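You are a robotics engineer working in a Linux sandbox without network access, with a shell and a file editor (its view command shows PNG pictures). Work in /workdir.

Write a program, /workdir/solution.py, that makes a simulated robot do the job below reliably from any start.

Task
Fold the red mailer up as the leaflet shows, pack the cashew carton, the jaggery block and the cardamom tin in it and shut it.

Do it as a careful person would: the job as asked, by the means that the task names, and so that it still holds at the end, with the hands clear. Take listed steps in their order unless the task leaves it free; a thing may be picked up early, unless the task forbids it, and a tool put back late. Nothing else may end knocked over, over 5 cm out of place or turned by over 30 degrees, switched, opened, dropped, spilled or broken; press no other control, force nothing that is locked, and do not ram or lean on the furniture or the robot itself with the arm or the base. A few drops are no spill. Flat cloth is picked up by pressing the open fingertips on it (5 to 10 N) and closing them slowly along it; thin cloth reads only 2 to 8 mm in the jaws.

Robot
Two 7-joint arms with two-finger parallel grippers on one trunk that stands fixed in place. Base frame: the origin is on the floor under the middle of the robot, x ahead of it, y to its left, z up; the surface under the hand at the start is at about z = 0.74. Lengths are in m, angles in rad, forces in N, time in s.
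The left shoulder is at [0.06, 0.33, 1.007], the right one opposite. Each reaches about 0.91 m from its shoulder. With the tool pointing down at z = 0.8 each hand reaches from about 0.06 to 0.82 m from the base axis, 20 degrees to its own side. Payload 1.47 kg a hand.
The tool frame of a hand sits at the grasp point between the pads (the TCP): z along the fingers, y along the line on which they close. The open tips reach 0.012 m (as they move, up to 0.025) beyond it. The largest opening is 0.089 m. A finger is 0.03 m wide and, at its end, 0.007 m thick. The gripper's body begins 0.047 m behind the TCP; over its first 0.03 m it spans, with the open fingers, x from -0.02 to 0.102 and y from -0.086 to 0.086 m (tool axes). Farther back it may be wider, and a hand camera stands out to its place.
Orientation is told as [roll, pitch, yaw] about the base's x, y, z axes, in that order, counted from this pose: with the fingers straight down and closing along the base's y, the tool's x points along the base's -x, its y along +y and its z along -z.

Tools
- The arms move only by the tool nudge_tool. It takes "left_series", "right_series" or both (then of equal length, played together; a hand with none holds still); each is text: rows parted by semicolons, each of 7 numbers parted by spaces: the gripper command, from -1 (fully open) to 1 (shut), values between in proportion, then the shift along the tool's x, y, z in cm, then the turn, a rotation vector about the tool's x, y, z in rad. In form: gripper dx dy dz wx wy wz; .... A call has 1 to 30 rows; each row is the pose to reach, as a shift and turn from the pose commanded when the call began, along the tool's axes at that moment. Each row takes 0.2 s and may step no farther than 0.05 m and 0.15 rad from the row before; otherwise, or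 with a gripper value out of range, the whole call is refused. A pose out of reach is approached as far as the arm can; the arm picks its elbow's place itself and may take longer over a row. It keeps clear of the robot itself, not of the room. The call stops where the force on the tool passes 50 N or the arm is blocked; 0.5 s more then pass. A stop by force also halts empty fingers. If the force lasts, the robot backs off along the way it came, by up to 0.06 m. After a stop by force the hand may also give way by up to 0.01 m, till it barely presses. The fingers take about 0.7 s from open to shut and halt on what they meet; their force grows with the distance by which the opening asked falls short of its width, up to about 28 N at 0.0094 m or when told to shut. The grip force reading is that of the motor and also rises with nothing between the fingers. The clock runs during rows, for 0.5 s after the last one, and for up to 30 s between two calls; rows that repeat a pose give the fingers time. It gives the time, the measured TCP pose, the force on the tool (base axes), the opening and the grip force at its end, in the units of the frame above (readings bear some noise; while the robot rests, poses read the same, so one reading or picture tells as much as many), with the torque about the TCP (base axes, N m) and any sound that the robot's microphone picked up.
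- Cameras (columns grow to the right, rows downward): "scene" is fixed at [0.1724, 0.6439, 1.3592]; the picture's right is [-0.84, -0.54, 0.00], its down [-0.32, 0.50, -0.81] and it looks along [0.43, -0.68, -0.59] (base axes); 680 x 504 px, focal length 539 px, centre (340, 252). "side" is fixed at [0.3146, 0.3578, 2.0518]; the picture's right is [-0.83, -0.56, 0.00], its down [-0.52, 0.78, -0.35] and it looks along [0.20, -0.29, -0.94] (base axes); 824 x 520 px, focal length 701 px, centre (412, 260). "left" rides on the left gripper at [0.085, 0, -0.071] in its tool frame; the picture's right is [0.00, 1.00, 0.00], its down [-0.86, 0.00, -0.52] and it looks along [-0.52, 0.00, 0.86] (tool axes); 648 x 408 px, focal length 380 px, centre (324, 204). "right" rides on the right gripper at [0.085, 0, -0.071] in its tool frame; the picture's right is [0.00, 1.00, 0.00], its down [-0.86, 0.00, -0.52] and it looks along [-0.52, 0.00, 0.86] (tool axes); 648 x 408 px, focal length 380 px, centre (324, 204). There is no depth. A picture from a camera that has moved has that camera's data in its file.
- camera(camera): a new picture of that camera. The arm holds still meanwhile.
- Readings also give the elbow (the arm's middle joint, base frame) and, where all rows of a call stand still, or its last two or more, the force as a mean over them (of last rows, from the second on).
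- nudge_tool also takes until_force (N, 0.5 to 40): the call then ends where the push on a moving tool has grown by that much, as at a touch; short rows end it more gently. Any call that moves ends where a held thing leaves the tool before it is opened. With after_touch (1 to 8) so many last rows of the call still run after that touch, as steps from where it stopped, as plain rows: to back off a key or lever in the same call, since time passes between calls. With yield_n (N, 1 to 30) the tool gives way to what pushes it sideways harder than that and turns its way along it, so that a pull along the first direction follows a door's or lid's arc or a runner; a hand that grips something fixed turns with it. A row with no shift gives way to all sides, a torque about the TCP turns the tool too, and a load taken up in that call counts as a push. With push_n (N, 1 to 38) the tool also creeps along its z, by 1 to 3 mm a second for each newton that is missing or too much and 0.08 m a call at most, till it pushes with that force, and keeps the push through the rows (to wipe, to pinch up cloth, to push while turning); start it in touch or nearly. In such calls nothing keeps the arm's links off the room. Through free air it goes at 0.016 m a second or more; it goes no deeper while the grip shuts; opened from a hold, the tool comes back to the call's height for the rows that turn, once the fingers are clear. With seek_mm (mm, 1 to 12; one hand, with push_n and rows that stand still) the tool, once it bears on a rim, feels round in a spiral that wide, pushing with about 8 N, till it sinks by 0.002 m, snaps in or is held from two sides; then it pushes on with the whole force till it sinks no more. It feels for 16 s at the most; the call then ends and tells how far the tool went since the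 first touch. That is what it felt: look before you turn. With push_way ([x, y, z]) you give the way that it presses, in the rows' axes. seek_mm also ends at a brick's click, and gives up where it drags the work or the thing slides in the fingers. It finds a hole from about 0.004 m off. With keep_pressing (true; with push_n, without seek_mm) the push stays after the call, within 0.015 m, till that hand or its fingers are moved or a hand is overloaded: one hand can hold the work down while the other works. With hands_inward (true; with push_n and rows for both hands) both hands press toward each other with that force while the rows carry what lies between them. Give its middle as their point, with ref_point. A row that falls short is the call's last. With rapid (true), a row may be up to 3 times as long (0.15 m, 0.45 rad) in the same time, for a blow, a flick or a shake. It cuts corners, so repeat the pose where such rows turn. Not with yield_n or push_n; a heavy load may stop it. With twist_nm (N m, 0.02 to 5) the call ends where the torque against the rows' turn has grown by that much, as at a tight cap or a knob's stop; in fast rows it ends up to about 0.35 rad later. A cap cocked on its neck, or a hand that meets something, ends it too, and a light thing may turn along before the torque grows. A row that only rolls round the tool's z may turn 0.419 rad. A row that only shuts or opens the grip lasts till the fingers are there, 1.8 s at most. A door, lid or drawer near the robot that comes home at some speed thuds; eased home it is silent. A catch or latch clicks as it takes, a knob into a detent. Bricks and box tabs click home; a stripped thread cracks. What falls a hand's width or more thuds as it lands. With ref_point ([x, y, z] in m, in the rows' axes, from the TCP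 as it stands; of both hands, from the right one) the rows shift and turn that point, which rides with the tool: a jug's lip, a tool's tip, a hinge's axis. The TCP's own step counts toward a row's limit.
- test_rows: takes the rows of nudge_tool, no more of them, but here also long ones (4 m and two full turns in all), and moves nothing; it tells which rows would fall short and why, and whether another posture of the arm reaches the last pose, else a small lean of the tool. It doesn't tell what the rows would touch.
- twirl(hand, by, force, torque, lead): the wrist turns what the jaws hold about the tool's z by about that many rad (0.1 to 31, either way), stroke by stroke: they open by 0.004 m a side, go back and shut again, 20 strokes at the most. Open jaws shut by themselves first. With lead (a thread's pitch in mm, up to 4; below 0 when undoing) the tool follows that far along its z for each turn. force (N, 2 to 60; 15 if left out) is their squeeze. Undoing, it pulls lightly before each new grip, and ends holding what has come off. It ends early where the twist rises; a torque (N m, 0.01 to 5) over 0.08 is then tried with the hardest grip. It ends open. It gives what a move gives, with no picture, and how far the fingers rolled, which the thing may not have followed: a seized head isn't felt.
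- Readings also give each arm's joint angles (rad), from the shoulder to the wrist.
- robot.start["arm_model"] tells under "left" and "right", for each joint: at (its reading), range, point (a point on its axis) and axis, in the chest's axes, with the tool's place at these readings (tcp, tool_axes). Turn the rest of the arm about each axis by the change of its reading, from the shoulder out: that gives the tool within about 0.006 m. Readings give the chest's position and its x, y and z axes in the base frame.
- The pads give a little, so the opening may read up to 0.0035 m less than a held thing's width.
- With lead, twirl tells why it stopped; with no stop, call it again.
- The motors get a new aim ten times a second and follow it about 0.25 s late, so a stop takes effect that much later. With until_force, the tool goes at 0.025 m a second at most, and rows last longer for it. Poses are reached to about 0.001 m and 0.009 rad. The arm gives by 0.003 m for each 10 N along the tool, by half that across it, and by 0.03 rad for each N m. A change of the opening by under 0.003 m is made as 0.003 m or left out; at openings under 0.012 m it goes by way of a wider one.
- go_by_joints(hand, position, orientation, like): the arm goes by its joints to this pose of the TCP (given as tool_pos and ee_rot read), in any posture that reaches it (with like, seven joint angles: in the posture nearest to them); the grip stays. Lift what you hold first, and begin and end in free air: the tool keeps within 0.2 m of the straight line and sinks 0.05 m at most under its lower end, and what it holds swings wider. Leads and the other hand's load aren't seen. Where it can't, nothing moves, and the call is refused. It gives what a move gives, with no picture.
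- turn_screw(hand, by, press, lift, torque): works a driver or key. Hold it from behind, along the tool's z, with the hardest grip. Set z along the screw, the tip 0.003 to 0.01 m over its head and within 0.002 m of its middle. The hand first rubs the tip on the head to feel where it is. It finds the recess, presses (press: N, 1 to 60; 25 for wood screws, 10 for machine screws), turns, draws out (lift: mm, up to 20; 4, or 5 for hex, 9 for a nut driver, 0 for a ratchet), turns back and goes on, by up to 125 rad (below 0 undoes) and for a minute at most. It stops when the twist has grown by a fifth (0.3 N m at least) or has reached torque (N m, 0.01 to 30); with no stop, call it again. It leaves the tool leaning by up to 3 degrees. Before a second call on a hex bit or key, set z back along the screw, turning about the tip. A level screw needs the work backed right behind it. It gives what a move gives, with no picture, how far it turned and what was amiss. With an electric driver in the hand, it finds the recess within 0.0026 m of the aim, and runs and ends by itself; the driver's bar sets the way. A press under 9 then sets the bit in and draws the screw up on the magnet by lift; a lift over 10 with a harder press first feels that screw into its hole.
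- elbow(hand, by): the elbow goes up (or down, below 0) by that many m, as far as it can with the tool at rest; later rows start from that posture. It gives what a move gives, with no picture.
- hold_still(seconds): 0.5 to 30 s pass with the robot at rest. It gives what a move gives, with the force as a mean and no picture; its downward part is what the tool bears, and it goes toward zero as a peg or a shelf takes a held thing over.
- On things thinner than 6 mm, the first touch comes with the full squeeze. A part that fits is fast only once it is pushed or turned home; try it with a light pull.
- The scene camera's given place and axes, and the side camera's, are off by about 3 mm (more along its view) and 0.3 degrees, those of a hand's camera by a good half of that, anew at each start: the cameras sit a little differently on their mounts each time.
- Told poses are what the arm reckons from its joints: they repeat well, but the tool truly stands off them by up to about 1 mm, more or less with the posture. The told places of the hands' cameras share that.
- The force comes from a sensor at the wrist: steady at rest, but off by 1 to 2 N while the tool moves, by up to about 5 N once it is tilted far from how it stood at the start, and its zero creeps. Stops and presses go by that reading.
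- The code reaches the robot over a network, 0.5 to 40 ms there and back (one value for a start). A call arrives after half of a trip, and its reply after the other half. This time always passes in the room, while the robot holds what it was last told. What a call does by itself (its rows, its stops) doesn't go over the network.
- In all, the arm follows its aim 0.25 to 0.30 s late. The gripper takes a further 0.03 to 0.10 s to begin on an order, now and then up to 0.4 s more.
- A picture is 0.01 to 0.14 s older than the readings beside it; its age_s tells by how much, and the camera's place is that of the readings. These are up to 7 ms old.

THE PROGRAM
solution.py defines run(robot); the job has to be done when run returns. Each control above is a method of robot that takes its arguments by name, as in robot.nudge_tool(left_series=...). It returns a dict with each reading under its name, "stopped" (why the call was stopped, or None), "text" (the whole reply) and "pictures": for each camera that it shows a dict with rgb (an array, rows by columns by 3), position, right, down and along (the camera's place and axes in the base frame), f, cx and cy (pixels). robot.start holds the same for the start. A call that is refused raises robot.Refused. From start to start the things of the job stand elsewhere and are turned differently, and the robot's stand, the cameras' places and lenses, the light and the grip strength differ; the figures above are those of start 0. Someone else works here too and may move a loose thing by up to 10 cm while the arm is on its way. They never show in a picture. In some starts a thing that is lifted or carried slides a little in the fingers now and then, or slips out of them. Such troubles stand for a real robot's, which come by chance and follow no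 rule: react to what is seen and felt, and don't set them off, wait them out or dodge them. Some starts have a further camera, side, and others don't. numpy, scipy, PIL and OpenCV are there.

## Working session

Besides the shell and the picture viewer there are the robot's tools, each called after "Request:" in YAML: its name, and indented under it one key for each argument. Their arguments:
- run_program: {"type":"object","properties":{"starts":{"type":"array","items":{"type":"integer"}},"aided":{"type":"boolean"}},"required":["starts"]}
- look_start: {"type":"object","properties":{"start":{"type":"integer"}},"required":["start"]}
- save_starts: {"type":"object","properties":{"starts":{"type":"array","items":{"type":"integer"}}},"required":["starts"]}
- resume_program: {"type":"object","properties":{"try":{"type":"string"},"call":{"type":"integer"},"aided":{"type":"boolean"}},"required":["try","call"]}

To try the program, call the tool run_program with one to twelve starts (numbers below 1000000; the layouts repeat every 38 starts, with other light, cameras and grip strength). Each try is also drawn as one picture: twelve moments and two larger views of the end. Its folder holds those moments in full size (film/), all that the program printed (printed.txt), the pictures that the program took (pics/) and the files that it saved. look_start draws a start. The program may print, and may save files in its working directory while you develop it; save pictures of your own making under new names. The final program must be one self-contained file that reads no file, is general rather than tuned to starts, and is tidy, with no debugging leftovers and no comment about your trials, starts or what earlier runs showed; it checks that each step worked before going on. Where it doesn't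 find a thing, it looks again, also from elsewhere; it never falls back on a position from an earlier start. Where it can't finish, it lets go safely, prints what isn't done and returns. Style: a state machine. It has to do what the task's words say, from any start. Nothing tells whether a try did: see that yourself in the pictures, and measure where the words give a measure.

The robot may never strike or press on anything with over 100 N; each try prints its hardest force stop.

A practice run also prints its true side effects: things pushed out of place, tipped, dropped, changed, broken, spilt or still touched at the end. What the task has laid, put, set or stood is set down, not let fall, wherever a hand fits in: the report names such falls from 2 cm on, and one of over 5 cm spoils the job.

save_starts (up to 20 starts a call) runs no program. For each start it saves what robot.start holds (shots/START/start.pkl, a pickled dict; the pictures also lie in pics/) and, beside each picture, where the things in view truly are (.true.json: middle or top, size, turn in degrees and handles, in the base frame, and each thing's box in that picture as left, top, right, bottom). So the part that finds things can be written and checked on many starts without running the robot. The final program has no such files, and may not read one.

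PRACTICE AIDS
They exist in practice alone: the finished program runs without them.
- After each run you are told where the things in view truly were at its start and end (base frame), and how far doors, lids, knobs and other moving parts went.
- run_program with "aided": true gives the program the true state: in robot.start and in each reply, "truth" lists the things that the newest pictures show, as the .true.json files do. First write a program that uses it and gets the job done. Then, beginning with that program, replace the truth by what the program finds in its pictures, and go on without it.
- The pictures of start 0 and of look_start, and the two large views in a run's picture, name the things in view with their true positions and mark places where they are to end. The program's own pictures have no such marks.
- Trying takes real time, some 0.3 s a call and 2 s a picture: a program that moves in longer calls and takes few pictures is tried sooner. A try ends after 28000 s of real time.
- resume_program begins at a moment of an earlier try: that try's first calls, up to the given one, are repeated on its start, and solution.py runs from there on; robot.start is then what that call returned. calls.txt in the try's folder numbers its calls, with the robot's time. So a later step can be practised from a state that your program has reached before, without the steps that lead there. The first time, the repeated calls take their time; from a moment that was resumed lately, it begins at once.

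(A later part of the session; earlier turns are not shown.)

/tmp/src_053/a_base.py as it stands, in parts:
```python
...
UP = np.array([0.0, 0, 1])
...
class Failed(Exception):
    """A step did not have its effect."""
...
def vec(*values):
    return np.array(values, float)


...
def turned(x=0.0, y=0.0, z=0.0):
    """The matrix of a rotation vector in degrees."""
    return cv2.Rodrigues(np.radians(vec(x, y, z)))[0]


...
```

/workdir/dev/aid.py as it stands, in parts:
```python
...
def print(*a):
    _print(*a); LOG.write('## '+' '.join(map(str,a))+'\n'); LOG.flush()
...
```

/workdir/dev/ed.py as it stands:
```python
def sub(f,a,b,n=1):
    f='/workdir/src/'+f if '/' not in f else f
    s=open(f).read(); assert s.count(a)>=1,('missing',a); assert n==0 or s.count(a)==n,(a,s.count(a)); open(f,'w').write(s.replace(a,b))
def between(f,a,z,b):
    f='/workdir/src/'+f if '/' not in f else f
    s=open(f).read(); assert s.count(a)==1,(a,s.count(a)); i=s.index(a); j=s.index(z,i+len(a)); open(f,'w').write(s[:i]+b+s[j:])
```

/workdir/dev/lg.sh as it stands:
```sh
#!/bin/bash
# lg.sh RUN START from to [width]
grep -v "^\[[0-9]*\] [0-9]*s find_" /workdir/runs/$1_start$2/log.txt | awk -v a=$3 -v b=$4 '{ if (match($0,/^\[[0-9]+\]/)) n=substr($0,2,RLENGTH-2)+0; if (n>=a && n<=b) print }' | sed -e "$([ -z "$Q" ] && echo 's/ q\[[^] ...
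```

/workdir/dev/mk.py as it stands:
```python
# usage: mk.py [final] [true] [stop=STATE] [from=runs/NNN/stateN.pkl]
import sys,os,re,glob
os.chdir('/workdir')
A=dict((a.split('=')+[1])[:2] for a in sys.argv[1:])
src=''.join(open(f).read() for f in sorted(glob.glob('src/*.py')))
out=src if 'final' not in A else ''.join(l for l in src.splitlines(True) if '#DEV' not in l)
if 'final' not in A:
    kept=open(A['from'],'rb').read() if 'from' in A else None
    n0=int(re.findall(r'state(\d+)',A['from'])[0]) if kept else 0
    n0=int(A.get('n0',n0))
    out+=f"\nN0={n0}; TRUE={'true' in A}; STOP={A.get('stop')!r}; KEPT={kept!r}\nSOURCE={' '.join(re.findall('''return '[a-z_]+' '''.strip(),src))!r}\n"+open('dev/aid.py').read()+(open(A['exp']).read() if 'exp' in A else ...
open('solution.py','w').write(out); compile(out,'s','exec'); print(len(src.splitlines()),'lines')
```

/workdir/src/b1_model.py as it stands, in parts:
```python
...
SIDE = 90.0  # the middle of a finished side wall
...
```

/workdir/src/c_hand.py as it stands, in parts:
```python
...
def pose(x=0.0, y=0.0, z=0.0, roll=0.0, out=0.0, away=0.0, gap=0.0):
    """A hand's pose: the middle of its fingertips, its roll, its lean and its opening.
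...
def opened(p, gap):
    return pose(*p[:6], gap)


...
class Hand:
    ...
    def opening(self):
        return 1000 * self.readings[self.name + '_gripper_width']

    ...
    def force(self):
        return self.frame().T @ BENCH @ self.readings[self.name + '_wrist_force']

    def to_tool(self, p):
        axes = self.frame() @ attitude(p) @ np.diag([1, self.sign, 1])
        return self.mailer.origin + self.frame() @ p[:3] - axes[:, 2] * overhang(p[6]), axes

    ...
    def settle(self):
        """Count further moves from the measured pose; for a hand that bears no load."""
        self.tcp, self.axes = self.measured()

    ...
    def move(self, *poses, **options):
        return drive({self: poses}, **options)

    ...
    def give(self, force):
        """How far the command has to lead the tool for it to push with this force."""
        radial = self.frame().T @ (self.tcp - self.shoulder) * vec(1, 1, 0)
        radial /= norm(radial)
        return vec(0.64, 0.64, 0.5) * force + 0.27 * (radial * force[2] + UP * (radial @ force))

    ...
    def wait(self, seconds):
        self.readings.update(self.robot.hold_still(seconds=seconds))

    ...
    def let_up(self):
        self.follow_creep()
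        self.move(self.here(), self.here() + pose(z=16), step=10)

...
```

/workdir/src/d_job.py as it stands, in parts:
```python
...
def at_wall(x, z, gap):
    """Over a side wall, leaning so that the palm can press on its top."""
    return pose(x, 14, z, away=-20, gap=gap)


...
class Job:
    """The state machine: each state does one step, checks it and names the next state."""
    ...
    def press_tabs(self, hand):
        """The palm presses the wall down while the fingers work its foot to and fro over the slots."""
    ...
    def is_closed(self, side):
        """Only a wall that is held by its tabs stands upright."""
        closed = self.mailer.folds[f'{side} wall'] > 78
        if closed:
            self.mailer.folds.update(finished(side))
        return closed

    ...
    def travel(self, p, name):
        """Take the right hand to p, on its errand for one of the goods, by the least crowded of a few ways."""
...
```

View /workdir/runs/054_start30/film.png

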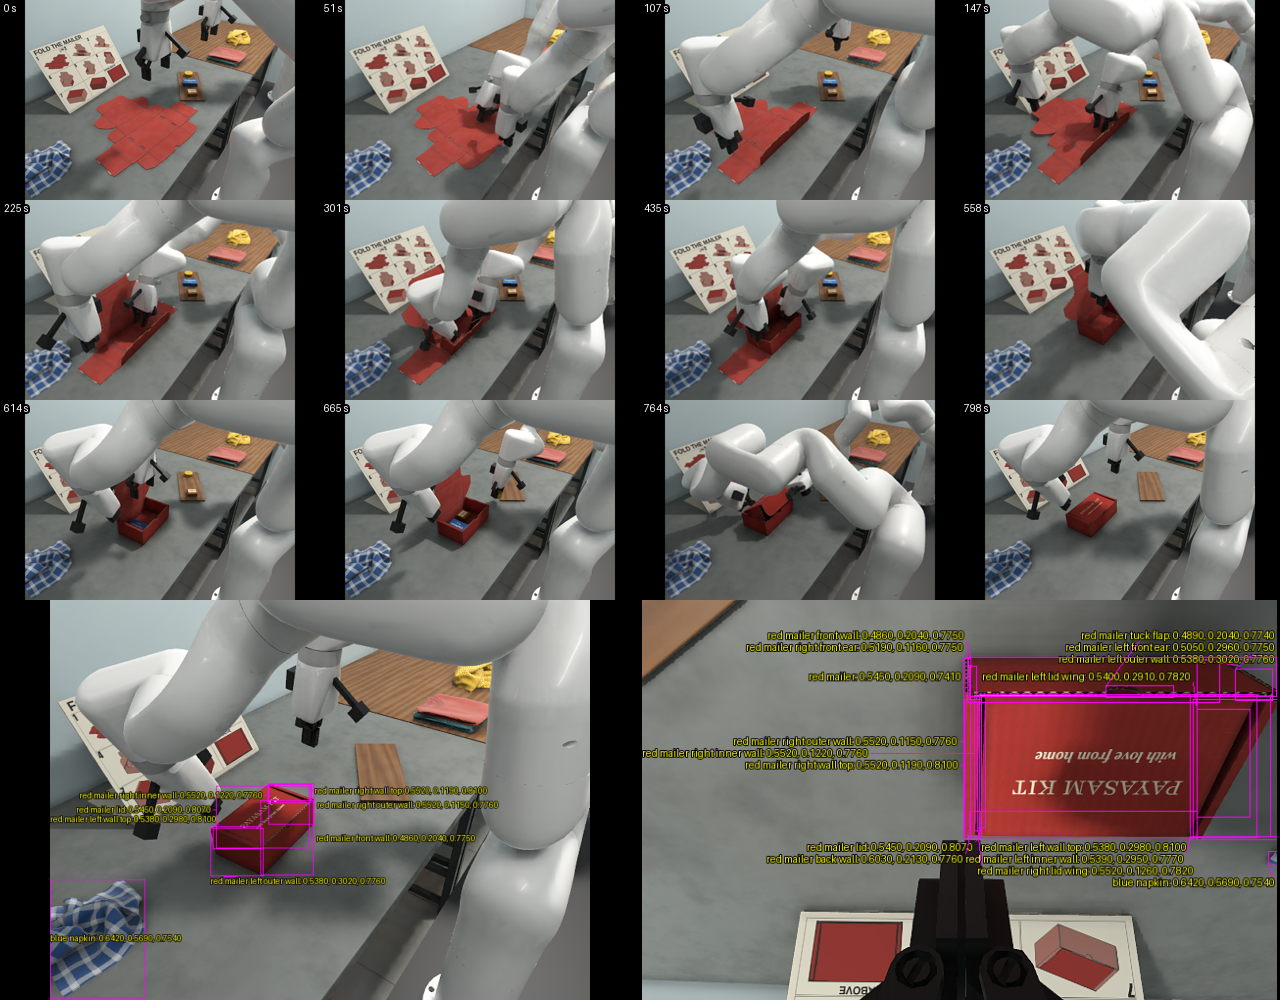

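```bash
cd /workdir && for r in 054:30 054:19 054:2 054:15; do for h in r l; do echo $r $h; dev/lg.sh ${r%:*} ${r#*:} 0 999 200 | grep -E "(press_tabs|roll_wall)<\S+ $h\[" | sed -n 6,9p | sed 's/^\S* \S* \S* //'; done; done; ls runs/054_start30/state*; cat dev/x2.py
```

```text
054:30 r
r[90.3 13.3 17.8][0 -1 -20] F[-0.4 -0.9 4.7] w9.2 m[0 -2 0] rT=57 rI=122
r[90.3 13.4 17.2][0 0 -20] F[1.9 -1.7 15.4] w9.6 m[0 -2 0] rT=60 rI=120
r[90.1 13.5 16.6][0 0 -20] F[1.1 -0.8 21.7] w9.6 m[0 -2 0]
r[90.3 13.1 15.9][0 0 -20] F[-1. 1.5 28.6] w9.6 m[0 -2 0] rT=68 rI=112
054:30 l
l[89.9 15.2 16.4][0 0 -20] F[-2.7 -1.5 7.] w9.2 lT=58 lI=122
l[89.8 15.1 14.7][0 0 -20] F[-2. -0.9 24.9] w9.6 lT=70 lI=111
l[89.4 14.9 13.4][0 0 -19] F[-2.8 -0.6 25.7] w9.6 !!heard: click, click lT=80 lI=100
l[90.5 15.1 17.9][0 0 -20] F[-1.2 -0.7 0.1] w13.2
054:19 r
r[89.8 13.9 16.7][0 0 -20] F[-1.9 -2.3 5.8] w9.1 m[0 -2 0] rT=58 rI=122
r[89.9 13.9 16.3][0 0 -20] F[-1.2 -2.1 16.1] w9.1 m[0 -2 0] rT=60
r[89.8 13.9 15.3][0 0 -20] F[-1.3 -0.8 23.9] w9.5 m[0 -2 0] rT=68 rI=112
r[90. 13.9 13.7][0 0 -20] F[-1.4 -0.1 30.7] w9.5 !!heard: click, click m[0 -2 0] rT=80 rI=100
054:19 l
l[90. 14. 17.1][0 0 -20] F[-0.9 -1.7 8.7] w9.1 lT=58
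l[89.8 14.2 16.4][0 0 -20] F[-1.4 -1.7 23.2] w9.1 lT=62 lI=117
l[89.7 14. 15.][0 0 -20] F[-1.3 -1.5 24.1] w9.1 m[1 0 0] lT=74 lI=106
l[89.6 14. 14.1][0 0 -20] F[-0.6 -1.6 31.] w9.5 !!heard: click, click m[1 0 0] lT=81 lI=99
054:2 r
r[91. 13.7 16.8][0 0 -20] F[1.1 -2. 6.1] w9.2 m[1 -1 0] rT=58
r[90.9 13.8 16.5][0 0 -20] F[2.5 -2.3 16.] w9.2 m[1 -1 0] rI=120
r[91. 14. 15.9][0 0 -20] F[2.9 -2.2 24.8] w9.2 m[1 -1 0] rT=61
r[91. 13.7 14.][0 0 -20] F[0.8 -0. 28.6] w9.6 m[1 -1 0] rT=78 rI=102
054:2 l
l[90.2 15.4 16.3][0 0 -20] F[-2.4 -0.1 5.7] w9.2 lT=58
l[90.1 15.3 14.9][0 -1 -20] F[-1.1 1. 22.9] w9.2 lT=68 lI=112
l[90.2 15.2 13.4][0 -1 -20] F[-1.1 -0.4 24.1] w9.6 !!heard: click, click lT=80 lI=100
l[90.7 14.5 17.][0 0 -20] F[-0.1 0.1 0.3] w13.2 m[1 0 0] lI=98
054:15 r
r[90.7 14. 16.5][0 0 -20] F[1.2 -3.2 5.5] w9.2 m[1 0 0] rT=57 rI=122
r[90.7 14.1 16.][0 0 -20] F[2.2 -2.2 17.4] w9.2 m[1 0 0]
r[90.6 14.2 15.6][0 0 -20] F[1.1 -0.6 23.5] w9.2 m[1 0 0] rT=61 rI=119
r[90.7 14.2 15.][0 0 -20] F[2.6 -1.9 32.9] w9.2 m[1 0 0] rT=68 rI=112
054:15 l
l[89.1 15.3 16.2][0 0 -20] F[-0.2 -0.3 4.3] w9.2 m[1 1 0] lT=57 lI=122
l[89.2 15.6 15.9][0 0 -20] F[0. -0.3 18.7] w9.2 m[1 1 0] lT=60 lI=119
l[89.1 15.2 13.8][0 0 -20] F[-0.6 0.6 24.3] w9.6 m[1 1 0] lT=78 lI=102
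l[89.1 15. 12.5][0 0 -20] F[-0.3 0.3 34.6] w10.0 !!heard: click, click m[1 1 0] lT=86 lI=94
runs/054_start30/state0.pkl
runs/054_start30/state102.pkl
runs/054_start30/state123.pkl
runs/054_start30/state143.pkl
runs/054_start30/state169.pkl
runs/054_start30/state221.pkl
runs/054_start30/state232.pkl
runs/054_start30/state266.pkl
runs/054_start30/state295.pkl
runs/054_start30/state301.pkl
runs/054_start30/state322.pkl
runs/054_start30/state328.pkl
runs/054_start30/state349.pkl
runs/054_start30/state355.pkl
runs/054_start30/state363.pkl
runs/054_start30/state377.pkl
runs/054_start30/state38.pkl
runs/054_start30/state396.pkl
runs/054_start30/state44.pkl
runs/054_start30/state6.pkl

def close_right_wall(self):
    hand=self.right; spy=hand.robot; hand.pinching=True; hand.clicks=0
    hand.tcp,hand.axes=hand.to_tool(at_wall(95.3-10.5/2,15,0)); hand.gap=0
    def say(t):
        A=spy.A; O,T,I=A['right wall'],A['right top'],A['right inner']
        x=93.3+68*cos(O)+6.8*cos(O+T); z=1.35+68*sin(O)+6.8*sin(O+T)
        print(f"{t}: O{O:.1f} T{T:.1f} I{I:.1f} foot {x+66.9*cos(O+T+I):.2f},{z+66.9*sin(O+T+I):.2f} w{hand.opening():.1f} g{hand.readings['right_grasp_force']} F{np.round(hand.force())} c{hand.clicks} t{spy.now:.1f}")
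    for lead,gap in SEQ:
        hand.move(*[at_wall(SIDE, 15, gap) + pose(*hand.give(-lead * UP) * vec(0.7, 0.6, 1))] * 2, step=3); say((lead,gap))
        if hand.clicks>=2: break
    return 'done'
SEQ=[(15,7.5),(28,7.5),(38,7.5),(46,7.5),(54,7.5),(54,4.4),(54,7.5),(54,8.5),(54,9.5),(54,10.5),(54,7),(20,7),(58,7),(58,0),(58,7)]
Job.close_right_wall=close_right_wall
```

```bash
cd /workdir && dev/lg.sh 054 30 180 188 150 && cat > dev/x3.py <<'E'

def close_right_wall(self):
    hand=self.right; spy=hand.robot; hand.pinching=True; hand.clicks=0
    hand.tcp,hand.axes=hand.to_tool(at_wall(95.3-10.5/2,15,0)); hand.gap=0
    self.left.settle(); self.left.gap=26
    def say(t):
        A=spy.A; O,T,I=A['right wall'],A['right top'],A['right inner']
        print(f"{t}: F{A['front']:.1f} B{A['back']:.1f} O{O:.1f} T{T:.1f} I{I:.1f} w{hand.opening():.1f} F{np.round(hand.force())} c{hand.clicks}")
    if LETUP: self.left.let_up(); say('up')
    for lead,gap,d in SEQ:
        hand.move(*[at_wall(SIDE, 15, gap) + d + pose(*hand.give(-lead * UP) * vec(0.7, 0.6, 1))] * 2, step=3); say((lead,gap))
        if hand.clicks>=2: break
    return 'done'
Job.close_right_wall=close_right_wall
LETUP=1; SEQ=[(l,7,pose()) for l in (20,30,38,46,52)]
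E
python3 dev/mk.py from=runs/054_start30/state169.pkl n0=186 exp=dev/x3.py
```

```text
[180] 413s draw<roll_wall l[89.7 3. 56.][270 0 -1] F[0.3 -0.2 8.1] w25.2 m[0 -2 0] F=91 B=88
[181] 414s push<draw l[89.7 3.3 56.][270 0 -1] F[0.2 -0.5 8.6] w25.6 m[0 -2 0]
[182] 417s roll_wall<close_right_wall r[77.6 13.1 20.8][0 0 -20] F[-2.7 -0.1 0.9] w39.2 m[0 -2 0] rI=140
[183] 418s roll_wall<close_right_wall r[77.9 12.9 19.7][0 -1 -20] F[-1.4 -1.4 7.1] w34.0 m[0 -2 0] rT=14
[184] 420s roll_wall<close_right_wall r[82.6 13. 19.2][0 -1 -20] F[-1. -2.3 5.5] w24.4 m[0 -2 0] rT=31 rI=132
[185] 421s roll_wall<close_right_wall r[88.6 13.1 18.4][0 0 -20] F[-1.2 -2.6 5.7] w12.8 m[0 -2 0] rT=50 rI=125
[186] 422s roll_wall<close_right_wall r[90.3 13.3 17.8][0 -1 -20] F[-0.4 -0.9 4.7] w9.2 m[0 -2 0] rT=57 rI=122
[187] 424s press_tabs<roll_wall r[90.3 13.4 17.2][0 0 -20] F[1.9 -1.7 15.4] w9.6 m[0 -2 0] rT=60 rI=120
[188] 425s press_tabs<roll_wall r[90.1 13.5 16.6][0 0 -20] F[1.1 -0.8 21.7] w9.6 m[0 -2 0]
1516 lines
```

Request:
resume_program:
  try: "054_start30"
  call: 186
  aided: true

```text
start 30: the program ran to its end; ended at 430 s after 6 calls; force stops 0; side effects: parcel right side is still touched; parcel right roll is still touched; parcel right inner is still touched; parcel left dust is still touched; picture: runs/055_start30/film.png
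truly, at the start (base frame, m): red mailer middle [0.429, 0.22, 0.741], turned -97.0 degrees; cashew carton middle [0.483, -0.176, 0.758], turned -148.0 degrees; red mailer inside top [0.433, 0.219, 0.743], turned -97.0 degrees; jaggery block middle [0.429, -0.098, 0.758], turned -141.0 degrees; cardamom tin middle [0.537, -0.254, 0.758], turned -145.0 degrees; goods board middle [0.483, -0.176, 0.744], turned -145.0 degrees; red mailer front wall middle [0.337, 0.231, 0.741], turned to 0.0 degrees (shut 90.0, open 0.0); red mailer left outer wall middle [0.445, 0.346, 0.741], turned to -0.0 degrees (shut 90.0, open 0.0); red mailer left front ear middle [0.353, 0.347, 0.741], turned to -0.0 degrees (shut 90.0, open 0.0); red mailer back wall middle [0.521, 0.208, 0.741], turned to -0.0 degrees (shut 90.0, open 0.0); red mailer right front ear middle [0.323, 0.116, 0.741], turned to -0.0 degrees (shut 90.0, open 0.0); red mailer right outer wall middle [0.413, 0.093, 0.741], turned to -0.0 degrees (shut 90.0, open 0.0); red mailer left wall top middle [0.45, 0.383, 0.741], turned to 0.0 degrees (shut 90.0, open 0.0); red mailer left back ear middle [0.535, 0.323, 0.741], turned to 0.0 degrees (shut 90.0, open 0.0); red mailer right back ear middle [0.505, 0.093, 0.741], turned to 0.0 degrees (shut 90.0, open 0.0); red mailer right wall top middle [0.408, 0.056, 0.741], turned to 0.0 degrees (shut 90.0, open 0.0)
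truly, at the end (base frame, m): red mailer middle [0.48, 0.273, 0.743], turned -89.0 degrees; cashew carton middle [0.483, -0.176, 0.758], turned -148.0 degrees; red mailer inside top [0.484, 0.273, 0.745], turned -89.0 degrees; jaggery block middle [0.429, -0.098, 0.758], turned -141.0 degrees; cardamom tin middle [0.537, -0.254, 0.758], turned -145.0 degrees; red mailer right inner wall middle [0.481, 0.186, 0.778], turned to 110.3 degrees (shut 90.0, open 0.0); red mailer right outer wall middle [0.481, 0.179, 0.776], turned to 90.0 degrees (shut 90.0, open 0.0); red mailer right back ear middle [0.516, 0.183, 0.776], turned to 89.6 degrees (shut 90.0, open 0.0); red mailer right wall top middle [0.481, 0.182, 0.811], turned to 69.7 degrees (shut 90.0, open 0.0); red mailer right front ear middle [0.449, 0.182, 0.774], turned to 89.6 degrees (shut 90.0, open 0.0); red mailer left back ear middle [0.512, 0.365, 0.779], turned to 85.1 degrees (shut 90.0, open 0.0); red mailer left front ear middle [0.446, 0.363, 0.777], turned to 86.8 degrees (shut 90.0, open 0.0); red mailer left lid wing middle [0.546, 0.38, 0.87], turned to -0.5 degrees (shut 90.0, open 0.0); red mailer left outer wall middle [0.477, 0.401, 0.745], turned to 0.0 degrees (shut 90.0, open 0.0); red mailer back wall middle [0.541, 0.274, 0.777], turned to 86.4 degrees (shut 90.0, open 0.0); red mailer right lid wing middle [0.55, 0.165, 0.867], turned to -0.0 degrees (shut 90.0, open 0.0)
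truly, parts that move: red mailer front wall turns from 90 (shut) to 0 (open) degrees: 0 at the start, 0 to 137.3 on the way, 91.4 at the end; red mailer left outer wall turns from 90 (shut) to 0 (open) degrees: -0 at the start, -0 to 0.1 on the way, 0 at the end; red mailer left front ear turns from 90 (shut) to 0 (open) degrees: -0 at the start, -5 to 151.1 on the way, 86.8 at the end; red mailer back wall turns from 90 (shut) to 0 (open) degrees: -0 at the start, -0 to 87.9 on the way, 86.4 at the end; red mailer right front ear turns from 90 (shut) to 0 (open) degrees: -0 at the start, -5 to 152.9 on the way, 89.6 at the end; red mailer right outer wall turns from 90 (shut) to 0 (open) degrees: -0 at the start, -0.4 to 90.5 on the way, 90 at the end; red mailer left wall top turns from 90 (shut) to 0 (open) degrees: 0 at the start, 0 to 0 on the way, 0 at the end; red mailer left back ear turns from 90 (shut) to 0 (open) degrees: 0 at the start, -7.3 to 149.2 on the way, 85.1 at the end
up: F90.1 B87.9 O90.4 T58.3 I121.2 w9.2 F[ 1. -2.  5.] c0
(20, 7): F89.9 B87.9 O90.4 T60.2 I119.4 w9.2 F[ 1. -1. 17.] c0
(30, 7): F90.9 B86.9 O90.2 T65.0 I114.8 w9.2 F[ 1.  0. 21.] c0
(38, 7): F90.9 B86.6 O90.1 T67.8 I112.2 w9.2 F[ 1.  0. 25.] c0
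(46, 7): F90.9 B86.5 O90.0 T68.9 I111.1 w9.2 F[ 0.  1. 29.] c0
(52, 7): F89.8 B86.4 O90.0 T69.7 I110.3 w9.6 F[ 2.  0. 33.] c0
The mailer is folded, packed and shut.
end F=90 B=86 lfe=87 lbe=85 lO=0 rfe=90 rbe=90 rO=90 rT=70 rI=110 rW=-0 L=1 lT=0 lI=0 lW=-0 K=-0
```

```bash
cd /workdir && sed -i '$d' dev/x3.py && cat >> dev/x3.py <<'E'
LETUP=0; SEQ=[(l,7,d) for d in (pose(),pose(out=-3),pose(4),pose(out=3),pose(-4),pose(roll=3),pose(roll=-3),pose(y=20)) for l in (2,46)]
E
sed -i "s/    if LETUP: self.left.let_up(); say('up')/    if LETUP: self.left.push(-LETUP*UP,*[self.left.aim()]*5); say('left')/; s/; say((lead,gap))/; lead>5 and say(f'{lead} {gap} {d[:6]}')/" dev/x3.py; python3 dev/mk.py from=runs/054_start30/state169.pkl n0=186 exp=dev/x3.py
```

```text
1516 lines
```

Request:
resume_program:
  try: "054_start30"
  call: 186
  aided: true

```text
start 30: the program ran to its end; ended at 461 s after 16 calls; force stops 0; side effects: parcel left front ear is still touched; parcel left back ear is still touched; parcel right side is still touched; parcel right roll is still touched; parcel right inner is still touched; parcel left dust is still touched; picture: runs/056_start30/film.png
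truly, at the start (base frame, m): red mailer middle [0.429, 0.22, 0.741], turned -97.0 degrees; cashew carton middle [0.483, -0.176, 0.758], turned -148.0 degrees; red mailer inside top [0.433, 0.219, 0.743], turned -97.0 degrees; jaggery block middle [0.429, -0.098, 0.758], turned -141.0 degrees; cardamom tin middle [0.537, -0.254, 0.758], turned -145.0 degrees; goods board middle [0.483, -0.176, 0.744], turned -145.0 degrees; red mailer front wall middle [0.337, 0.231, 0.741], turned to 0.0 degrees (shut 90.0, open 0.0); red mailer left outer wall middle [0.445, 0.346, 0.741], turned to -0.0 degrees (shut 90.0, open 0.0); red mailer left front ear middle [0.353, 0.347, 0.741], turned to -0.0 degrees (shut 90.0, open 0.0); red mailer back wall middle [0.521, 0.208, 0.741], turned to -0.0 degrees (shut 90.0, open 0.0); red mailer right front ear middle [0.323, 0.116, 0.741], turned to -0.0 degrees (shut 90.0, open 0.0); red mailer right outer wall middle [0.413, 0.093, 0.741], turned to -0.0 degrees (shut 90.0, open 0.0); red mailer left wall top middle [0.45, 0.383, 0.741], turned to 0.0 degrees (shut 90.0, open 0.0); red mailer left back ear middle [0.535, 0.323, 0.741], turned to 0.0 degrees (shut 90.0, open 0.0); red mailer right back ear middle [0.505, 0.093, 0.741], turned to 0.0 degrees (shut 90.0, open 0.0); red mailer right wall top middle [0.408, 0.056, 0.741], turned to 0.0 degrees (shut 90.0, open 0.0)
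truly, at the end (base frame, m): red mailer middle [0.491, 0.275, 0.741], turned -86.0 degrees; cashew carton middle [0.483, -0.176, 0.758], turned -148.0 degrees; red mailer inside top [0.495, 0.276, 0.743], turned -86.0 degrees; jaggery block middle [0.429, -0.098, 0.758], turned -141.0 degrees; cardamom tin middle [0.537, -0.254, 0.758], turned -145.0 degrees; red mailer right inner wall middle [0.497, 0.188, 0.778], turned to 111.0 degrees (shut 90.0, open 0.0); red mailer right outer wall middle [0.497, 0.182, 0.776], turned to 90.0 degrees (shut 90.0, open 0.0); red mailer right wall top middle [0.497, 0.185, 0.811], turned to 69.0 degrees (shut 90.0, open 0.0); red mailer right front ear middle [0.465, 0.183, 0.774], turned to 89.6 degrees (shut 90.0, open 0.0); red mailer left front ear middle [0.453, 0.364, 0.774], turned to 88.1 degrees (shut 90.0, open 0.0); red mailer left back ear middle [0.518, 0.369, 0.774], turned to 86.5 degrees (shut 90.0, open 0.0); red mailer left lid wing middle [0.545, 0.386, 0.867], turned to -0.6 degrees (shut 90.0, open 0.0); red mailer left outer wall middle [0.483, 0.402, 0.742], turned to 0.0 degrees (shut 90.0, open 0.0); red mailer back wall middle [0.55, 0.279, 0.776], turned to 90.2 degrees (shut 90.0, open 0.0); red mailer right lid wing middle [0.559, 0.172, 0.867], turned to -0.0 degrees (shut 90.0, open 0.0); red mailer left wall top middle [0.48, 0.44, 0.742], turned to 0.0 degrees (shut 90.0, open 0.0)
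truly, parts that move: red mailer front wall turns from 90 (shut) to 0 (open) degrees: 0 at the start, 0 to 0 on the way, 0 at the end; red mailer left outer wall turns from 90 (shut) to 0 (open) degrees: -0 at the start, -0 to -0 on the way, 0 at the end; red mailer left front ear turns from 90 (shut) to 0 (open) degrees: -0 at the start, -0 to 88.2 on the way, 88.1 at the end; red mailer back wall turns from 90 (shut) to 0 (open) degrees: -0 at the start, -0 to 90.2 on the way, 90.2 at the end; red mailer right front ear turns from 90 (shut) to 0 (open) degrees: -0 at the start, -0 to 90 on the way, 89.6 at the end; red mailer right outer wall turns from 90 (shut) to 0 (open) degrees: -0 at the start, -0 to 90.4 on the way, 90 at the end; red mailer left wall top turns from 90 (shut) to 0 (open) degrees: 0 at the start, 0 to 0 on the way, 0 at the end; red mailer left back ear turns from 90 (shut) to 0 (open) degrees: 0 at the start, 0 to 86.5 on the way, 86.5 at the end
46 7 [0. 0. 0. 0. 0. 0.]: F91.4 B87.9 O90.2 T64.7 I115.1 w9.6 F[-0.  1. 29.] c0
46 7 [ 0.  0.  0.  0. -3.  0.]: F91.4 B87.9 O90.1 T67.6 I112.4 w10.0 F[ 4. -0. 29.] c0
46 7 [4. 0. 0. 0. 0. 0.]: F91.2 B87.8 O90.0 T68.1 I111.8 w9.6 F[-5.  3. 27.] c0
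46 7 [0. 0. 0. 0. 3. 0.]: F91.2 B87.8 O89.9 T68.9 I110.3 w10.8 F[ 1.  1. 29.] c0
46 7 [-4.  0.  0.  0.  0.  0.]: F90.3 B88.2 O90.0 T69.3 I110.7 w9.6 F[ 7. -1. 31.] c0
46 7 [0. 0. 0. 3. 0. 0.]: F91.4 B88.3 O90.0 T69.2 I110.8 w10.8 F[ 1.  0. 29.] c0
46 7 [ 0.  0.  0. -3.  0.  0.]: F91.8 B88.3 O90.0 T68.9 I111.1 w10.0 F[-4.  3. 28.] c0
46 7 [ 0. 20.  0.  0.  0.  0.]: F91.1 B90.2 O90.0 T69.0 I111.0 w10.4 F[-2. -2. 28.] c0
The mailer is folded, packed and shut.
end F=91 B=90 lfe=88 lbe=86 lO=0 rfe=90 rbe=86 rO=90 rT=69 rI=111 rW=-0 L=1 lT=0 lI=0 lW=-1 K=-0
```

```bash
cd /workdir && sed -i '$d' dev/x3.py && cat >> dev/x3.py <<'E'
def rock(a):
    v=vec(0,47,-57); return pose(*turned(a)@v-v,away=-a)
LETUP=0; SEQ=[(l,7,rock(a)) for l in (46,54) for a in (0,5,-5,5,-5)]
E
python3 dev/mk.py from=runs/054_start30/state169.pkl n0=186 exp=dev/x3.py; dev/lg.sh 054 30 190 212 120 | sed 's/^\S* \S* \S* //; s/m\[[^]]*\]//'
```

```text
1516 lines
r[89.5 12.2 14.4][0 1 -19] F[-2.6 2.9 33.8] w11.2  rI=109
r[90. 12.2 14.3][0 1 -19] F[-3.4 3.6 35.4] w10.8 
r[89.5 12.1 14.2][0 1 -19] F[-2.7 3.7 37.5] w10.8 
r[89.9 12.1 14.2][0 1 -19] F[-2.3 3.8 39.2] w10.8 
r[90. 12. 14.1][0 1 -19] F[-1.8 2.3 38.3] w10.4 
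r[89.2 11.4 14.2][0 2 -19] F[2.5 -0.4 37.6] w13.2 
r[89.9 11.4 14.1][0 1 -19] F[3.1 -0.5 41.3] w12.0 
r[89.9 11.2 13.9][0 1 -19] F[2.9 0.1 40.] w12.0 
r[90.4 11.4 14.5][0 1 -19] F[0.9 -2.6 11.9] w10.4 
r[90.8 11.5 14.5][0 0 -19] F[1.8 0.1 35.3] w9.6 
r[90.1 12.1 14.7][0 1 -19] F[1. 0.7 35.5] w12.0 
r[90.1 12.1 14.7][0 1 -19] F[4.1 -0.9 38.1] w11.6 
r[90.1 12.8 14.8][0 2 -19] F[3.7 -0.3 37.2] w11.6 
r[90.2 12.8 14.8][0 2 -19] F[3.2 0.4 37.4] w11.6 
r[90.5 12.8 14.8][0 1 -19] F[3.9 -0.2 38.8] w10.8 
r[90.2 12.5 14.3][0 2 -19] F[3.7 0.3 37.1] w13.2 
r[90.6 12.5 14.3][0 2 -19] F[2.2 2. 39.3] w11.6 
r[90.4 13.4 14.8][0 2 -19] F[4.8 1.6 41.1] w12.0 
r[91.5 13.4 14.9][0 0 -19] F[4.4 -1.3 11.4] w9.6 
r[91.2 13.4 14.7][0 1 -19] F[5.6 -0.2 36.6] w9.6 
r[88.9 13.1 14.6][0 2 -19] F[1.4 2.5 32.6] w14.9  rI=105
r[89.8 13.4 14.6][0 2 -19] F[2.2 1.8 37.1] w12.8  rI=108
r[91. 13.4 12.4][0 1 -19] F[2.1 2.7 36.4] w10.4 !!heard: click, click  rT=91 r
```

Request:
resume_program:
  try: "054_start30"
  call: 186
  aided: true

```text
start 30: the program ran to its end; ended at 432 s after 5 calls; force stops 0; side effects: parcel left front ear is still touched; parcel left back ear is still touched; parcel right side is still touched; parcel right roll is still touched; parcel right inner is still touched; parcel left dust is still touched; picture: runs/057_start30/film.png
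truly, at the start (base frame, m): red mailer middle [0.429, 0.22, 0.741], turned -97.0 degrees; cashew carton middle [0.483, -0.176, 0.758], turned -148.0 degrees; red mailer inside top [0.433, 0.219, 0.743], turned -97.0 degrees; jaggery block middle [0.429, -0.098, 0.758], turned -141.0 degrees; cardamom tin middle [0.537, -0.254, 0.758], turned -145.0 degrees; goods board middle [0.483, -0.176, 0.744], turned -145.0 degrees; red mailer front wall middle [0.337, 0.231, 0.741], turned to 0.0 degrees (shut 90.0, open 0.0); red mailer left outer wall middle [0.445, 0.346, 0.741], turned to -0.0 degrees (shut 90.0, open 0.0); red mailer left front ear middle [0.353, 0.347, 0.741], turned to -0.0 degrees (shut 90.0, open 0.0); red mailer back wall middle [0.521, 0.208, 0.741], turned to -0.0 degrees (shut 90.0, open 0.0); red mailer right front ear middle [0.323, 0.116, 0.741], turned to -0.0 degrees (shut 90.0, open 0.0); red mailer right outer wall middle [0.413, 0.093, 0.741], turned to -0.0 degrees (shut 90.0, open 0.0); red mailer left wall top middle [0.45, 0.383, 0.741], turned to 0.0 degrees (shut 90.0, open 0.0); red mailer left back ear middle [0.535, 0.323, 0.741], turned to 0.0 degrees (shut 90.0, open 0.0); red mailer right back ear middle [0.505, 0.093, 0.741], turned to 0.0 degrees (shut 90.0, open 0.0); red mailer right wall top middle [0.408, 0.056, 0.741], turned to 0.0 degrees (shut 90.0, open 0.0)
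truly, at the end (base frame, m): red mailer middle [0.479, 0.273, 0.741], turned -89.0 degrees; cashew carton middle [0.483, -0.176, 0.758], turned -148.0 degrees; red mailer inside top [0.483, 0.273, 0.743], turned -89.0 degrees; jaggery block middle [0.429, -0.098, 0.758], turned -141.0 degrees; cardamom tin middle [0.537, -0.254, 0.758], turned -145.0 degrees; red mailer right outer wall middle [0.481, 0.179, 0.776], turned to 89.7 degrees (shut 90.0, open 0.0); red mailer right inner wall middle [0.481, 0.186, 0.777], turned to 99.7 degrees (shut 90.0, open 0.0); red mailer right front ear middle [0.449, 0.182, 0.774], turned to 89.5 degrees (shut 90.0, open 0.0); red mailer right wall top middle [0.481, 0.183, 0.81], turned to 80.6 degrees (shut 90.0, open 0.0); red mailer left back ear middle [0.511, 0.366, 0.775], turned to 85.1 degrees (shut 90.0, open 0.0); red mailer left front ear middle [0.445, 0.364, 0.774], turned to 86.9 degrees (shut 90.0, open 0.0); red mailer left lid wing middle [0.546, 0.381, 0.867], turned to -0.5 degrees (shut 90.0, open 0.0); red mailer left outer wall middle [0.477, 0.4, 0.742], turned to 0.0 degrees (shut 90.0, open 0.0); red mailer back wall middle [0.539, 0.274, 0.776], turned to 87.9 degrees (shut 90.0, open 0.0); red mailer left wall top middle [0.476, 0.438, 0.742], turned to 0.0 degrees (shut 90.0, open 0.0); red mailer front wall middle [0.421, 0.272, 0.775], turned to 91.1 degrees (shut 90.0, open 0.0)
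truly, parts that move: red mailer front wall turns from 90 (shut) to 0 (open) degrees: 0 at the start, 0 to 91.2 on the way, 91.1 at the end; red mailer left outer wall turns from 90 (shut) to 0 (open) degrees: -0 at the start, -0 to -0 on the way, 0 at the end; red mailer left front ear turns from 90 (shut) to 0 (open) degrees: -0 at the start, -0 to 86.9 on the way, 86.9 at the end; red mailer back wall turns from 90 (shut) to 0 (open) degrees: -0 at the start, -0 to 87.9 on the way, 87.9 at the end; red mailer right front ear turns from 90 (shut) to 0 (open) degrees: -0 at the start, -0 to 89.9 on the way, 89.5 at the end; red mailer right outer wall turns from 90 (shut) to 0 (open) degrees: -0 at the start, -0 to 90.4 on the way, 89.7 at the end; red mailer left wall top turns from 90 (shut) to 0 (open) degrees: 0 at the start, 0 to 0 on the way, 0 at the end; red mailer left back ear turns from 90 (shut) to 0 (open) degrees: 0 at the start, 0 to 85.1 on the way, 85.1 at the end
46 7 [0. 0. 0. 0. 0. 0.]: F91.4 B87.9 O90.1 T65.7 I114.1 w9.6 F[-0.  1. 30.] c0
46 7 [ 0.    4.79  4.31  0.    0.   -5.  ]: F91.4 B87.9 O90.0 T69.4 I110.6 w9.6 F[-2.  2. 28.] c0
46 7 [ 0.   -5.15 -3.88  0.    0.    5.  ]: F91.2 B87.9 O89.9 T70.0 I110.1 w9.6 F[ 0.  1. 29.] c0
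46 7 [ 0.    4.79  4.31  0.    0.   -5.  ]: F91.4 B87.9 O89.9 T70.7 I109.4 w9.6 F[-2.  3. 28.] c0
46 7 [ 0.   -5.15 -3.88  0.    0.    5.  ]: F91.1 B87.9 O89.7 T80.6 I99.7 w9.6 F[-0.  1. 28.] c2
The mailer is folded, packed and shut.
end F=91 B=88 lfe=87 lbe=85 lO=0 rfe=90 rbe=86 rO=90 rT=81 rI=100 rW=-0 L=1 lT=0 lI=0 lW=-0 K=-0
```

```bash
cd /workdir && python3 - <<'E'
import sys
sys.path.insert(0,'dev')
from ed import *
between('d_job.py',"    def press_tabs(self, hand):","    def is_closed(",'''    def press_tabs(self, hand):
        """The palm presses the wall down and rocks on it, so that the friction of the pads takes none of the force."""
        def press(force, gap, rock):
            tips = vec(0, 47, -57)  # from where the palm bears
            lead = hand.give(-force / stiffness * UP) * vec(0.7, 0.6, 1)
            hand.move(*[at_wall(SIDE, 15, gap) + pose(*turned(rock) @ tips - tips + lead, away=-rock)] * 2, step=3)

        stiffness = 1.1
        rocking = [(35, 7, 5), (37, 7, -5), (39, 7, 5), (39, 7, -5), (38, 13, 0), (38, 0, 5), (41, 7, -5), (20, 7, 0)]
        for force, gap, rock in [(20, 7, 0), (30, 7, 0)] + 5 * rocking:
            if hand.clicks >= 2:
                press(22, 13, 0)
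                hand.wait(4)
                return
            try:
                press(force, gap, rock)
                stiffness = max(stiffness * max(hand.force()[2] / force, 0.8), 0.5)
            except Stopped:
                stiffness *= 1.2

''')
E
cat > dev/x4.py <<'E'

# lets goods go at awkward places
DROPS={'cashew carton':[pose(135,-10,60,35,0,-13),pose(20,-8,75,40,0,-13)],'jaggery block':[pose(48,-15,85,25,-8,-22)],'cardamom tin':[pose(122,10,100,0,0,-12),pose(55,-30,100,0,0,-12)]}
_put=Job.put_in
def put_in(self,name):
    if not DROPS[name]: return _put(self,name)
    hand=self.right; p=opened(DROPS[name].pop(0),hand.gap)
    self.travel(pose(205,-40,102,0,0,-13,hand.gap),name); hand.move(pose(*p[:2],102,*p[3:]),p)
    hand.loaded=False; hand.move(*[opened(p,54)]*2); raise Failed('DROPPED')
Job.put_in=put_in
E
python3 dev/mk.py from=runs/054_start30/state266.pkl exp=dev/x4.py
```

```text
1520 lines
```

Request:
resume_program:
  try: "054_start30"
  call: 266
  aided: true

```text
start 30: the program ran to its end; ended at 1186 s after 409 calls; force stops 0; side effects: kit cashews was dropped, not set down; kit jaggery was dropped, not set down; kit cardamom was dropped, not set down; cashew carton was let fall 6 cm into its place; jaggery block was let fall 6 cm into its place; cardamom tin was let fall 8 cm into its place; picture: runs/058_start30/film.png
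truly, at the start (base frame, m): red mailer middle [0.429, 0.22, 0.741], turned -97.0 degrees; cashew carton middle [0.483, -0.176, 0.758], turned -148.0 degrees; red mailer inside top [0.433, 0.219, 0.743], turned -97.0 degrees; jaggery block middle [0.429, -0.098, 0.758], turned -141.0 degrees; cardamom tin middle [0.537, -0.254, 0.758], turned -145.0 degrees; goods board middle [0.483, -0.176, 0.744], turned -145.0 degrees; red mailer front wall middle [0.337, 0.231, 0.741], turned to 0.0 degrees (shut 90.0, open 0.0); red mailer left outer wall middle [0.445, 0.346, 0.741], turned to -0.0 degrees (shut 90.0, open 0.0); red mailer left front ear middle [0.353, 0.347, 0.741], turned to -0.0 degrees (shut 90.0, open 0.0); red mailer back wall middle [0.521, 0.208, 0.741], turned to -0.0 degrees (shut 90.0, open 0.0); red mailer right front ear middle [0.323, 0.116, 0.741], turned to -0.0 degrees (shut 90.0, open 0.0); red mailer right outer wall middle [0.413, 0.093, 0.741], turned to -0.0 degrees (shut 90.0, open 0.0); red mailer left wall top middle [0.45, 0.383, 0.741], turned to 0.0 degrees (shut 90.0, open 0.0); red mailer left back ear middle [0.535, 0.323, 0.741], turned to 0.0 degrees (shut 90.0, open 0.0); red mailer right back ear middle [0.505, 0.093, 0.741], turned to 0.0 degrees (shut 90.0, open 0.0); red mailer right wall top middle [0.408, 0.056, 0.741], turned to 0.0 degrees (shut 90.0, open 0.0)
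truly, at the end (base frame, m): red mailer middle [0.553, 0.216, 0.741], turned -87.0 degrees; red mailer left wall top middle [0.548, 0.306, 0.81], turned to 79.7 degrees (shut 90.0, open 0.0); red mailer left lid wing middle [0.549, 0.299, 0.782], turned to 89.1 degrees (shut 90.0, open 0.0); red mailer left outer wall middle [0.548, 0.31, 0.776], turned to 89.7 degrees (shut 90.0, open 0.0); red mailer left inner wall middle [0.548, 0.302, 0.777], turned to 99.6 degrees (shut 90.0, open 0.0); red mailer right wall top middle [0.558, 0.126, 0.81], turned to 86.3 degrees (shut 90.0, open 0.0); red mailer lid middle [0.553, 0.216, 0.807], turned to 91.2 degrees (shut 90.0, open 0.0); red mailer right front ear middle [0.525, 0.124, 0.775], turned to 89.5 degrees (shut 90.0, open 0.0); red mailer right lid wing middle [0.559, 0.134, 0.782], turned to 89.1 degrees (shut 90.0, open 0.0); red mailer right inner wall middle [0.558, 0.13, 0.776], turned to 93.0 degrees (shut 90.0, open 0.0); red mailer right outer wall middle [0.559, 0.123, 0.776], turned to 89.6 degrees (shut 90.0, open 0.0); red mailer tuck flap middle [0.497, 0.213, 0.774], turned to 88.4 degrees (shut 90.0, open 0.0); red mailer front wall middle [0.494, 0.213, 0.775], turned to 89.2 degrees (shut 90.0, open 0.0); red mailer back wall middle [0.611, 0.22, 0.776], turned to 91.1 degrees (shut 90.0, open 0.0); blue napkin middle [0.642, 0.569, 0.754], its own corners [[0.664, 0.6, 0.741], [0.717, 0.548, 0.742], [0.69, 0.517, 0.749], [0.55, 0.652, 0.741]], 33% lying open; goods board middle [0.483, -0.176, 0.744], turned -145.0 degrees
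truly, parts that move: red mailer front wall turns from 90 (shut) to 0 (open) degrees: 0 at the start, 0 to 91.2 on the way, 89.2 at the end; red mailer left outer wall turns from 90 (shut) to 0 (open) degrees: -0 at the start, -0 to 90.5 on the way, 89.7 at the end; red mailer left front ear turns from 90 (shut) to 0 (open) degrees: -0 at the start, -0 to 90.1 on the way, 89.5 at the end; red mailer back wall turns from 90 (shut) to 0 (open) degrees: -0 at the start, -0 to 91.1 on the way, 91.1 at the end; red mailer right front ear turns from 90 (shut) to 0 (open) degrees: -0 at the start, -0 to 90.6 on the way, 89.5 at the end; red mailer right outer wall turns from 90 (shut) to 0 (open) degrees: -0 at the start, -0 to 90.4 on the way, 89.6 at the end; red mailer left wall top turns from 90 (shut) to 0 (open) degrees: 0 at the start, -2.8 to 80.4 on the way, 79.7 at the end; red mailer left back ear turns from 90 (shut) to 0 (open) degrees: 0 at the start, 0 to 90.1 on the way, 89.5 at the end
pack: DROPPED
pack: DROPPED
pack: DROPPED
pack: DROPPED
pack: DROPPED
The mailer is folded, packed and shut.
end F=89 B=91 lfe=90 lbe=90 lO=90 rfe=90 rbe=90 rO=90 rT=86 rI=93 rW=89 L=91 lT=80 lI=100 lW=89 K=88
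```

```bash
cd /workdir && dev/lg.sh 058 30 0 9999 150 | grep -E "^  good|push_home|^## pack|!!|bring_nearer<" | grep -v "travel<" | sed 's/m\[[^]]*\]//; s/ [0-9]*s / /' | cut -c1-125
```

```text
  good273 cas [385.2 -21.5 18.5] 118 e[-0.6 2.1 0.5]
  good277 cas [386.2 -22.7 18.5] 118 e[0.4 1. 0.5]
## pack: DROPPED
  good307 cas None
  good309 cas [135.2 -19.1 11.8] 71 e[2.7 0.3 1.8]
  good314 cas [132.3 -20.8 11.8] 72 e[-0.1 -1.7 1.8]
  good318 cas [133. -20. 11.8] 71 e[ 0.6 -0.7 1.8]
  good335 cas [181.3 -19.2 11.8] 90 e[-0.3 0.7 1.8]
  good338 cas [180.7 -18.9 11.8] 90 e[-0.9 0.9 1.8]
## pack: DROPPED
  good367 cas None
  good369 cas [19. -8.5 11.8] 52 e[ 0. 1.3 -1.2]
  good374 cas [17.9 -7. 11.8] 52 e[-1.1 2.8 -1.2]
[381] push_home<pack r[17.9 4.2 41.4][19 -5 -15] F[0.1 0.1 -0.9] w15.6 
[382] touch<push_home r[17.1 4.5 29.5][19 -5 -15] F[-0.1 0.1 -0.6] w15.6 TOUCH 
[383] push_home<pack r[-31.4 23. 26.7][-19 -5 -15] F[0. 0.2 1.1] w15.9  cas[5 2 18]-33
[384] push_home<pack r[-39.6 -0.7 112.9][-19 -5 -15] F[0. 0.1 -0.9] w15.6  cas[6 2 13]-33
  good385 cas [ 6. 3.5 11.8] 58 e[-0.6 2.6 -1.2]
[392] push_home<pack r[6.7 15.2 40.6][16 -4 -16] F[-0.1 0. -1.] w15.6 
[393] touch<push_home r[6.5 15.3 29.7][16 -4 -16] F[-0.3 0.1 -0.7] w15.6 TOUCH 
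[394] push_home<pack r[-30.5 22.3 26.9][-16 -5 -15] F[1.4 -0.8 2.3] w15.6  cas[-1 9 13]-27
[395] push_home<pack r[-38.2 -1.5 112.4][-16 -4 -15] F[0. 0.2 -1.] w15.6 
  good396 cas [-1.6 11.2 11.8] 63 e[-0.9 3. -1.2]
[403] push_home<pack r[-1.4 23.5 40.9][14 -4 -15] F[-0.1 0.3 -0.6] w16.4 
[404] touch<push_home r[-1.4 24. 29.5][14 -4 -15] F[0.3 -0.2 0.] w16.4 TOUCH 
[405] push_home<pack r[-30.9 22.8 27.4][-13 -4 -16] F[0.3 0.2 2.2] w15.9  cas[-4 9 13]-25
[406] push_home<pack r[-36.5 -1.1 111.5][-13 -4 -16] F[0.1 0.2 -1.4] w15.9 
  good407 cas [-3.9 11.6 11.8] 65 e[-0.2 3.2 -1.2]
[414] push_home<pack r[-3.6 23.5 40.][12 -4 -16] F[0. 0.2 -0.9] w16.4 
[415] touch<push_home r[-3.5 23.3 29.4][12 -3 -16] F[0.1 -0. -0.3] w16.4 TOUCH 
[416] push_home<pack r[-31.4 22.4 27.5][-12 -3 -16] F[-0.2 0.1 2.5] w16.4 
[417] push_home<pack r[-36.3 -2.4 111.9][-12 -3 -16] F[-0.1 0.3 -1.] w16.4 
  good418 cas [-5.7 11.6 11.8] 66 e[-1.2 4. -1.2]
[425] push_home<pack r[-6.4 23.2 40.2][12 -3 -16] F[0. 0.1 -0.9] w15.9 
[426] touch<push_home r[-6.4 23.7 29.7][12 -3 -16] F[0.5 -0. -0.1] w15.6 TOUCH 
[427] push_home<pack r[-31.1 23.2 28.1][-12 -3 -16] F[1.1 0.5 2.4] w16.4  cas[-8 8 13]-22
[428] push_home<pack r[-36.7 -2.1 111.2][-12 -3 -16] F[-0.2 0.3 -1.3] w15.9 
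  good429 cas [-8.4 11.8 11.8] 69 e[-0.9 4. -1.2]
[436] push_home<pack r[-7.2 23.7 40.3][11 -3 -16] F[-0.1 0.1 -0.8] w16.4 
[437] touch<push_home r[-8.4 23.5 29.4][11 -3 -16] F[-0.4 0.2 -0.7] w16.4 TOUCH 
[438] push_home<pack r[-30.7 23.3 28.2][-10 -3 -16] F[0.6 1.5 2.2] w16.8  cas[-12 7 13]-19
[439] push_home<pack r[-35.7 -2. 113.1][-10 -3 -16] F[-0.3 0.4 -1.] w15.9 
  good440 cas [-12.3 10.8 11.8] 71 e[-0.7 4.7 -1.2]
  good446 jag [311.4 -67.3 18.5] 126 e[-0.1 3.1 0.5]
  good449 jag [339.3 -58.1 18.5] 125 e[-0.9 1.9 0.5]
  good452 jag [338.9 -58.5 18.5] 126 e[-1.2 1.5 0.5]
  good454 jag [339.5 -57. 18.5] 125 e[-0.7 3. 0.5]
  good457 jag [340.5 -58.2 18.5] 124 e[0.4 1.8 0.5]
## pack: DROPPED
  good486 jag None
  good488 jag [ 47.2 -14. 11.8] 156 e[-0.4 0.1 -1.2]
  good493 jag [ 45.6 -10.7 11.8] 155 e[-2.2 3.2 -1.2]
[500] push_home<pack r[44.4 -0.6 40.9][12 -5 -22] F[-0.5 0.3 -1.3] w15.6 
[501] touch<push_home r[43.7 -1.3 29.8][12 -5 -22] F[0.1 0.1 -0.5] w15.6 TOUCH 
[502] push_home<pack r[35.4 40.7 28.9][-13 -5 -22] F[-0. -0.6 2.3] w15.9  jag[51 26 13]-12
[503] push_home<pack r[28.3 7.5 109.5][-13 -5 -22] F[-0.2 0.3 -1.6] w15.6 
  good504 jag [50.3 27.7 11.8] 78 e[-1. 2.2 -1.2]
  good506 jag [50.5 28.3 11.8] 80 e[-0.8 2.8 -1.2]
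[513] push_home<pack r[50.9 40.3 40.2][5 -2 -22] F[-0.2 0.1 -1.] w15.9 
[514] touch<push_home r[50.5 40.9 29.6][5 -2 -22] F[-0.2 0.1 -0.6] w15.9 TOUCH 
[515] push_home<pack r[37.1 42.5 29.1][-5 -2 -22] F[1.7 -1. 3.9] w16.8  jag[44 28 13]-9
[516] push_home<pack r[34.3 8.4 109.8][-5 -2 -22] F[-0.3 0.3 -1.6] w15.9 
  good517 jag [44.9 29. 11.8] 82 e[ 0.7 3.2 -1.2]
  good523 car [473.1 31.3 18. ] -1 e[-0. 3.2 0. ]
  good526 car [473.1 31. 18. ] 1 e[0. 2.9 0. ]
[535] put_in<pack r[123.4 9.9 101.][0 0 -12] F[-0.4 0.2 -1.3] w54.0 !!heard: thud 
## pack: DROPPED
  good555 car None
  good557 car [185.5 -0.1 11.4] 35 e[-0.8 1.2 1.3]
  good562 car [186.7 1.1 11.4] 68 e[0.3 2.5 1.3]
  good565 car [187. 0.3 11.4] 65 e[0.7 1.7 1.3]
## pack: DROPPED
  good594 car None
  good596 car [ 53.7 -33.1 11.4] 82 e[-0.5 0.7 -1.7]
  good601 car None
  good603 car [ 53.5 -32.8 11.4] 87 e[-0.8 1. -1.7]
[613] push_home<pack r[53. -23.2 39.][2 -1 -12] F[-0.1 0.5 -1.2] w15.9 
[614] touch<push_home r[51.9 -23.6 27.5][2 -1 -12] F[0.1 0.3 -0.4] w15.9 TOUCH 
[615] push_home<pack r[36. -5.5 27.2][-1 0 -12] F[0.9 -1. 3.2] w15.9  jag[46 32 13]-5 car[39 -16 13]30
[616] push_home<pack r[36.2 -24.2 111.9][-1 -1 -12] F[-0.3 0.4 -1.5] w15.9 
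  good617 car [ 36.9 -14.9 11.4] 9 e[-2.3 2.5 -1.7]
  good619 car [ 37.8 -13.8 11.4] 4 e[-1.4 3.5 -1.7]
```

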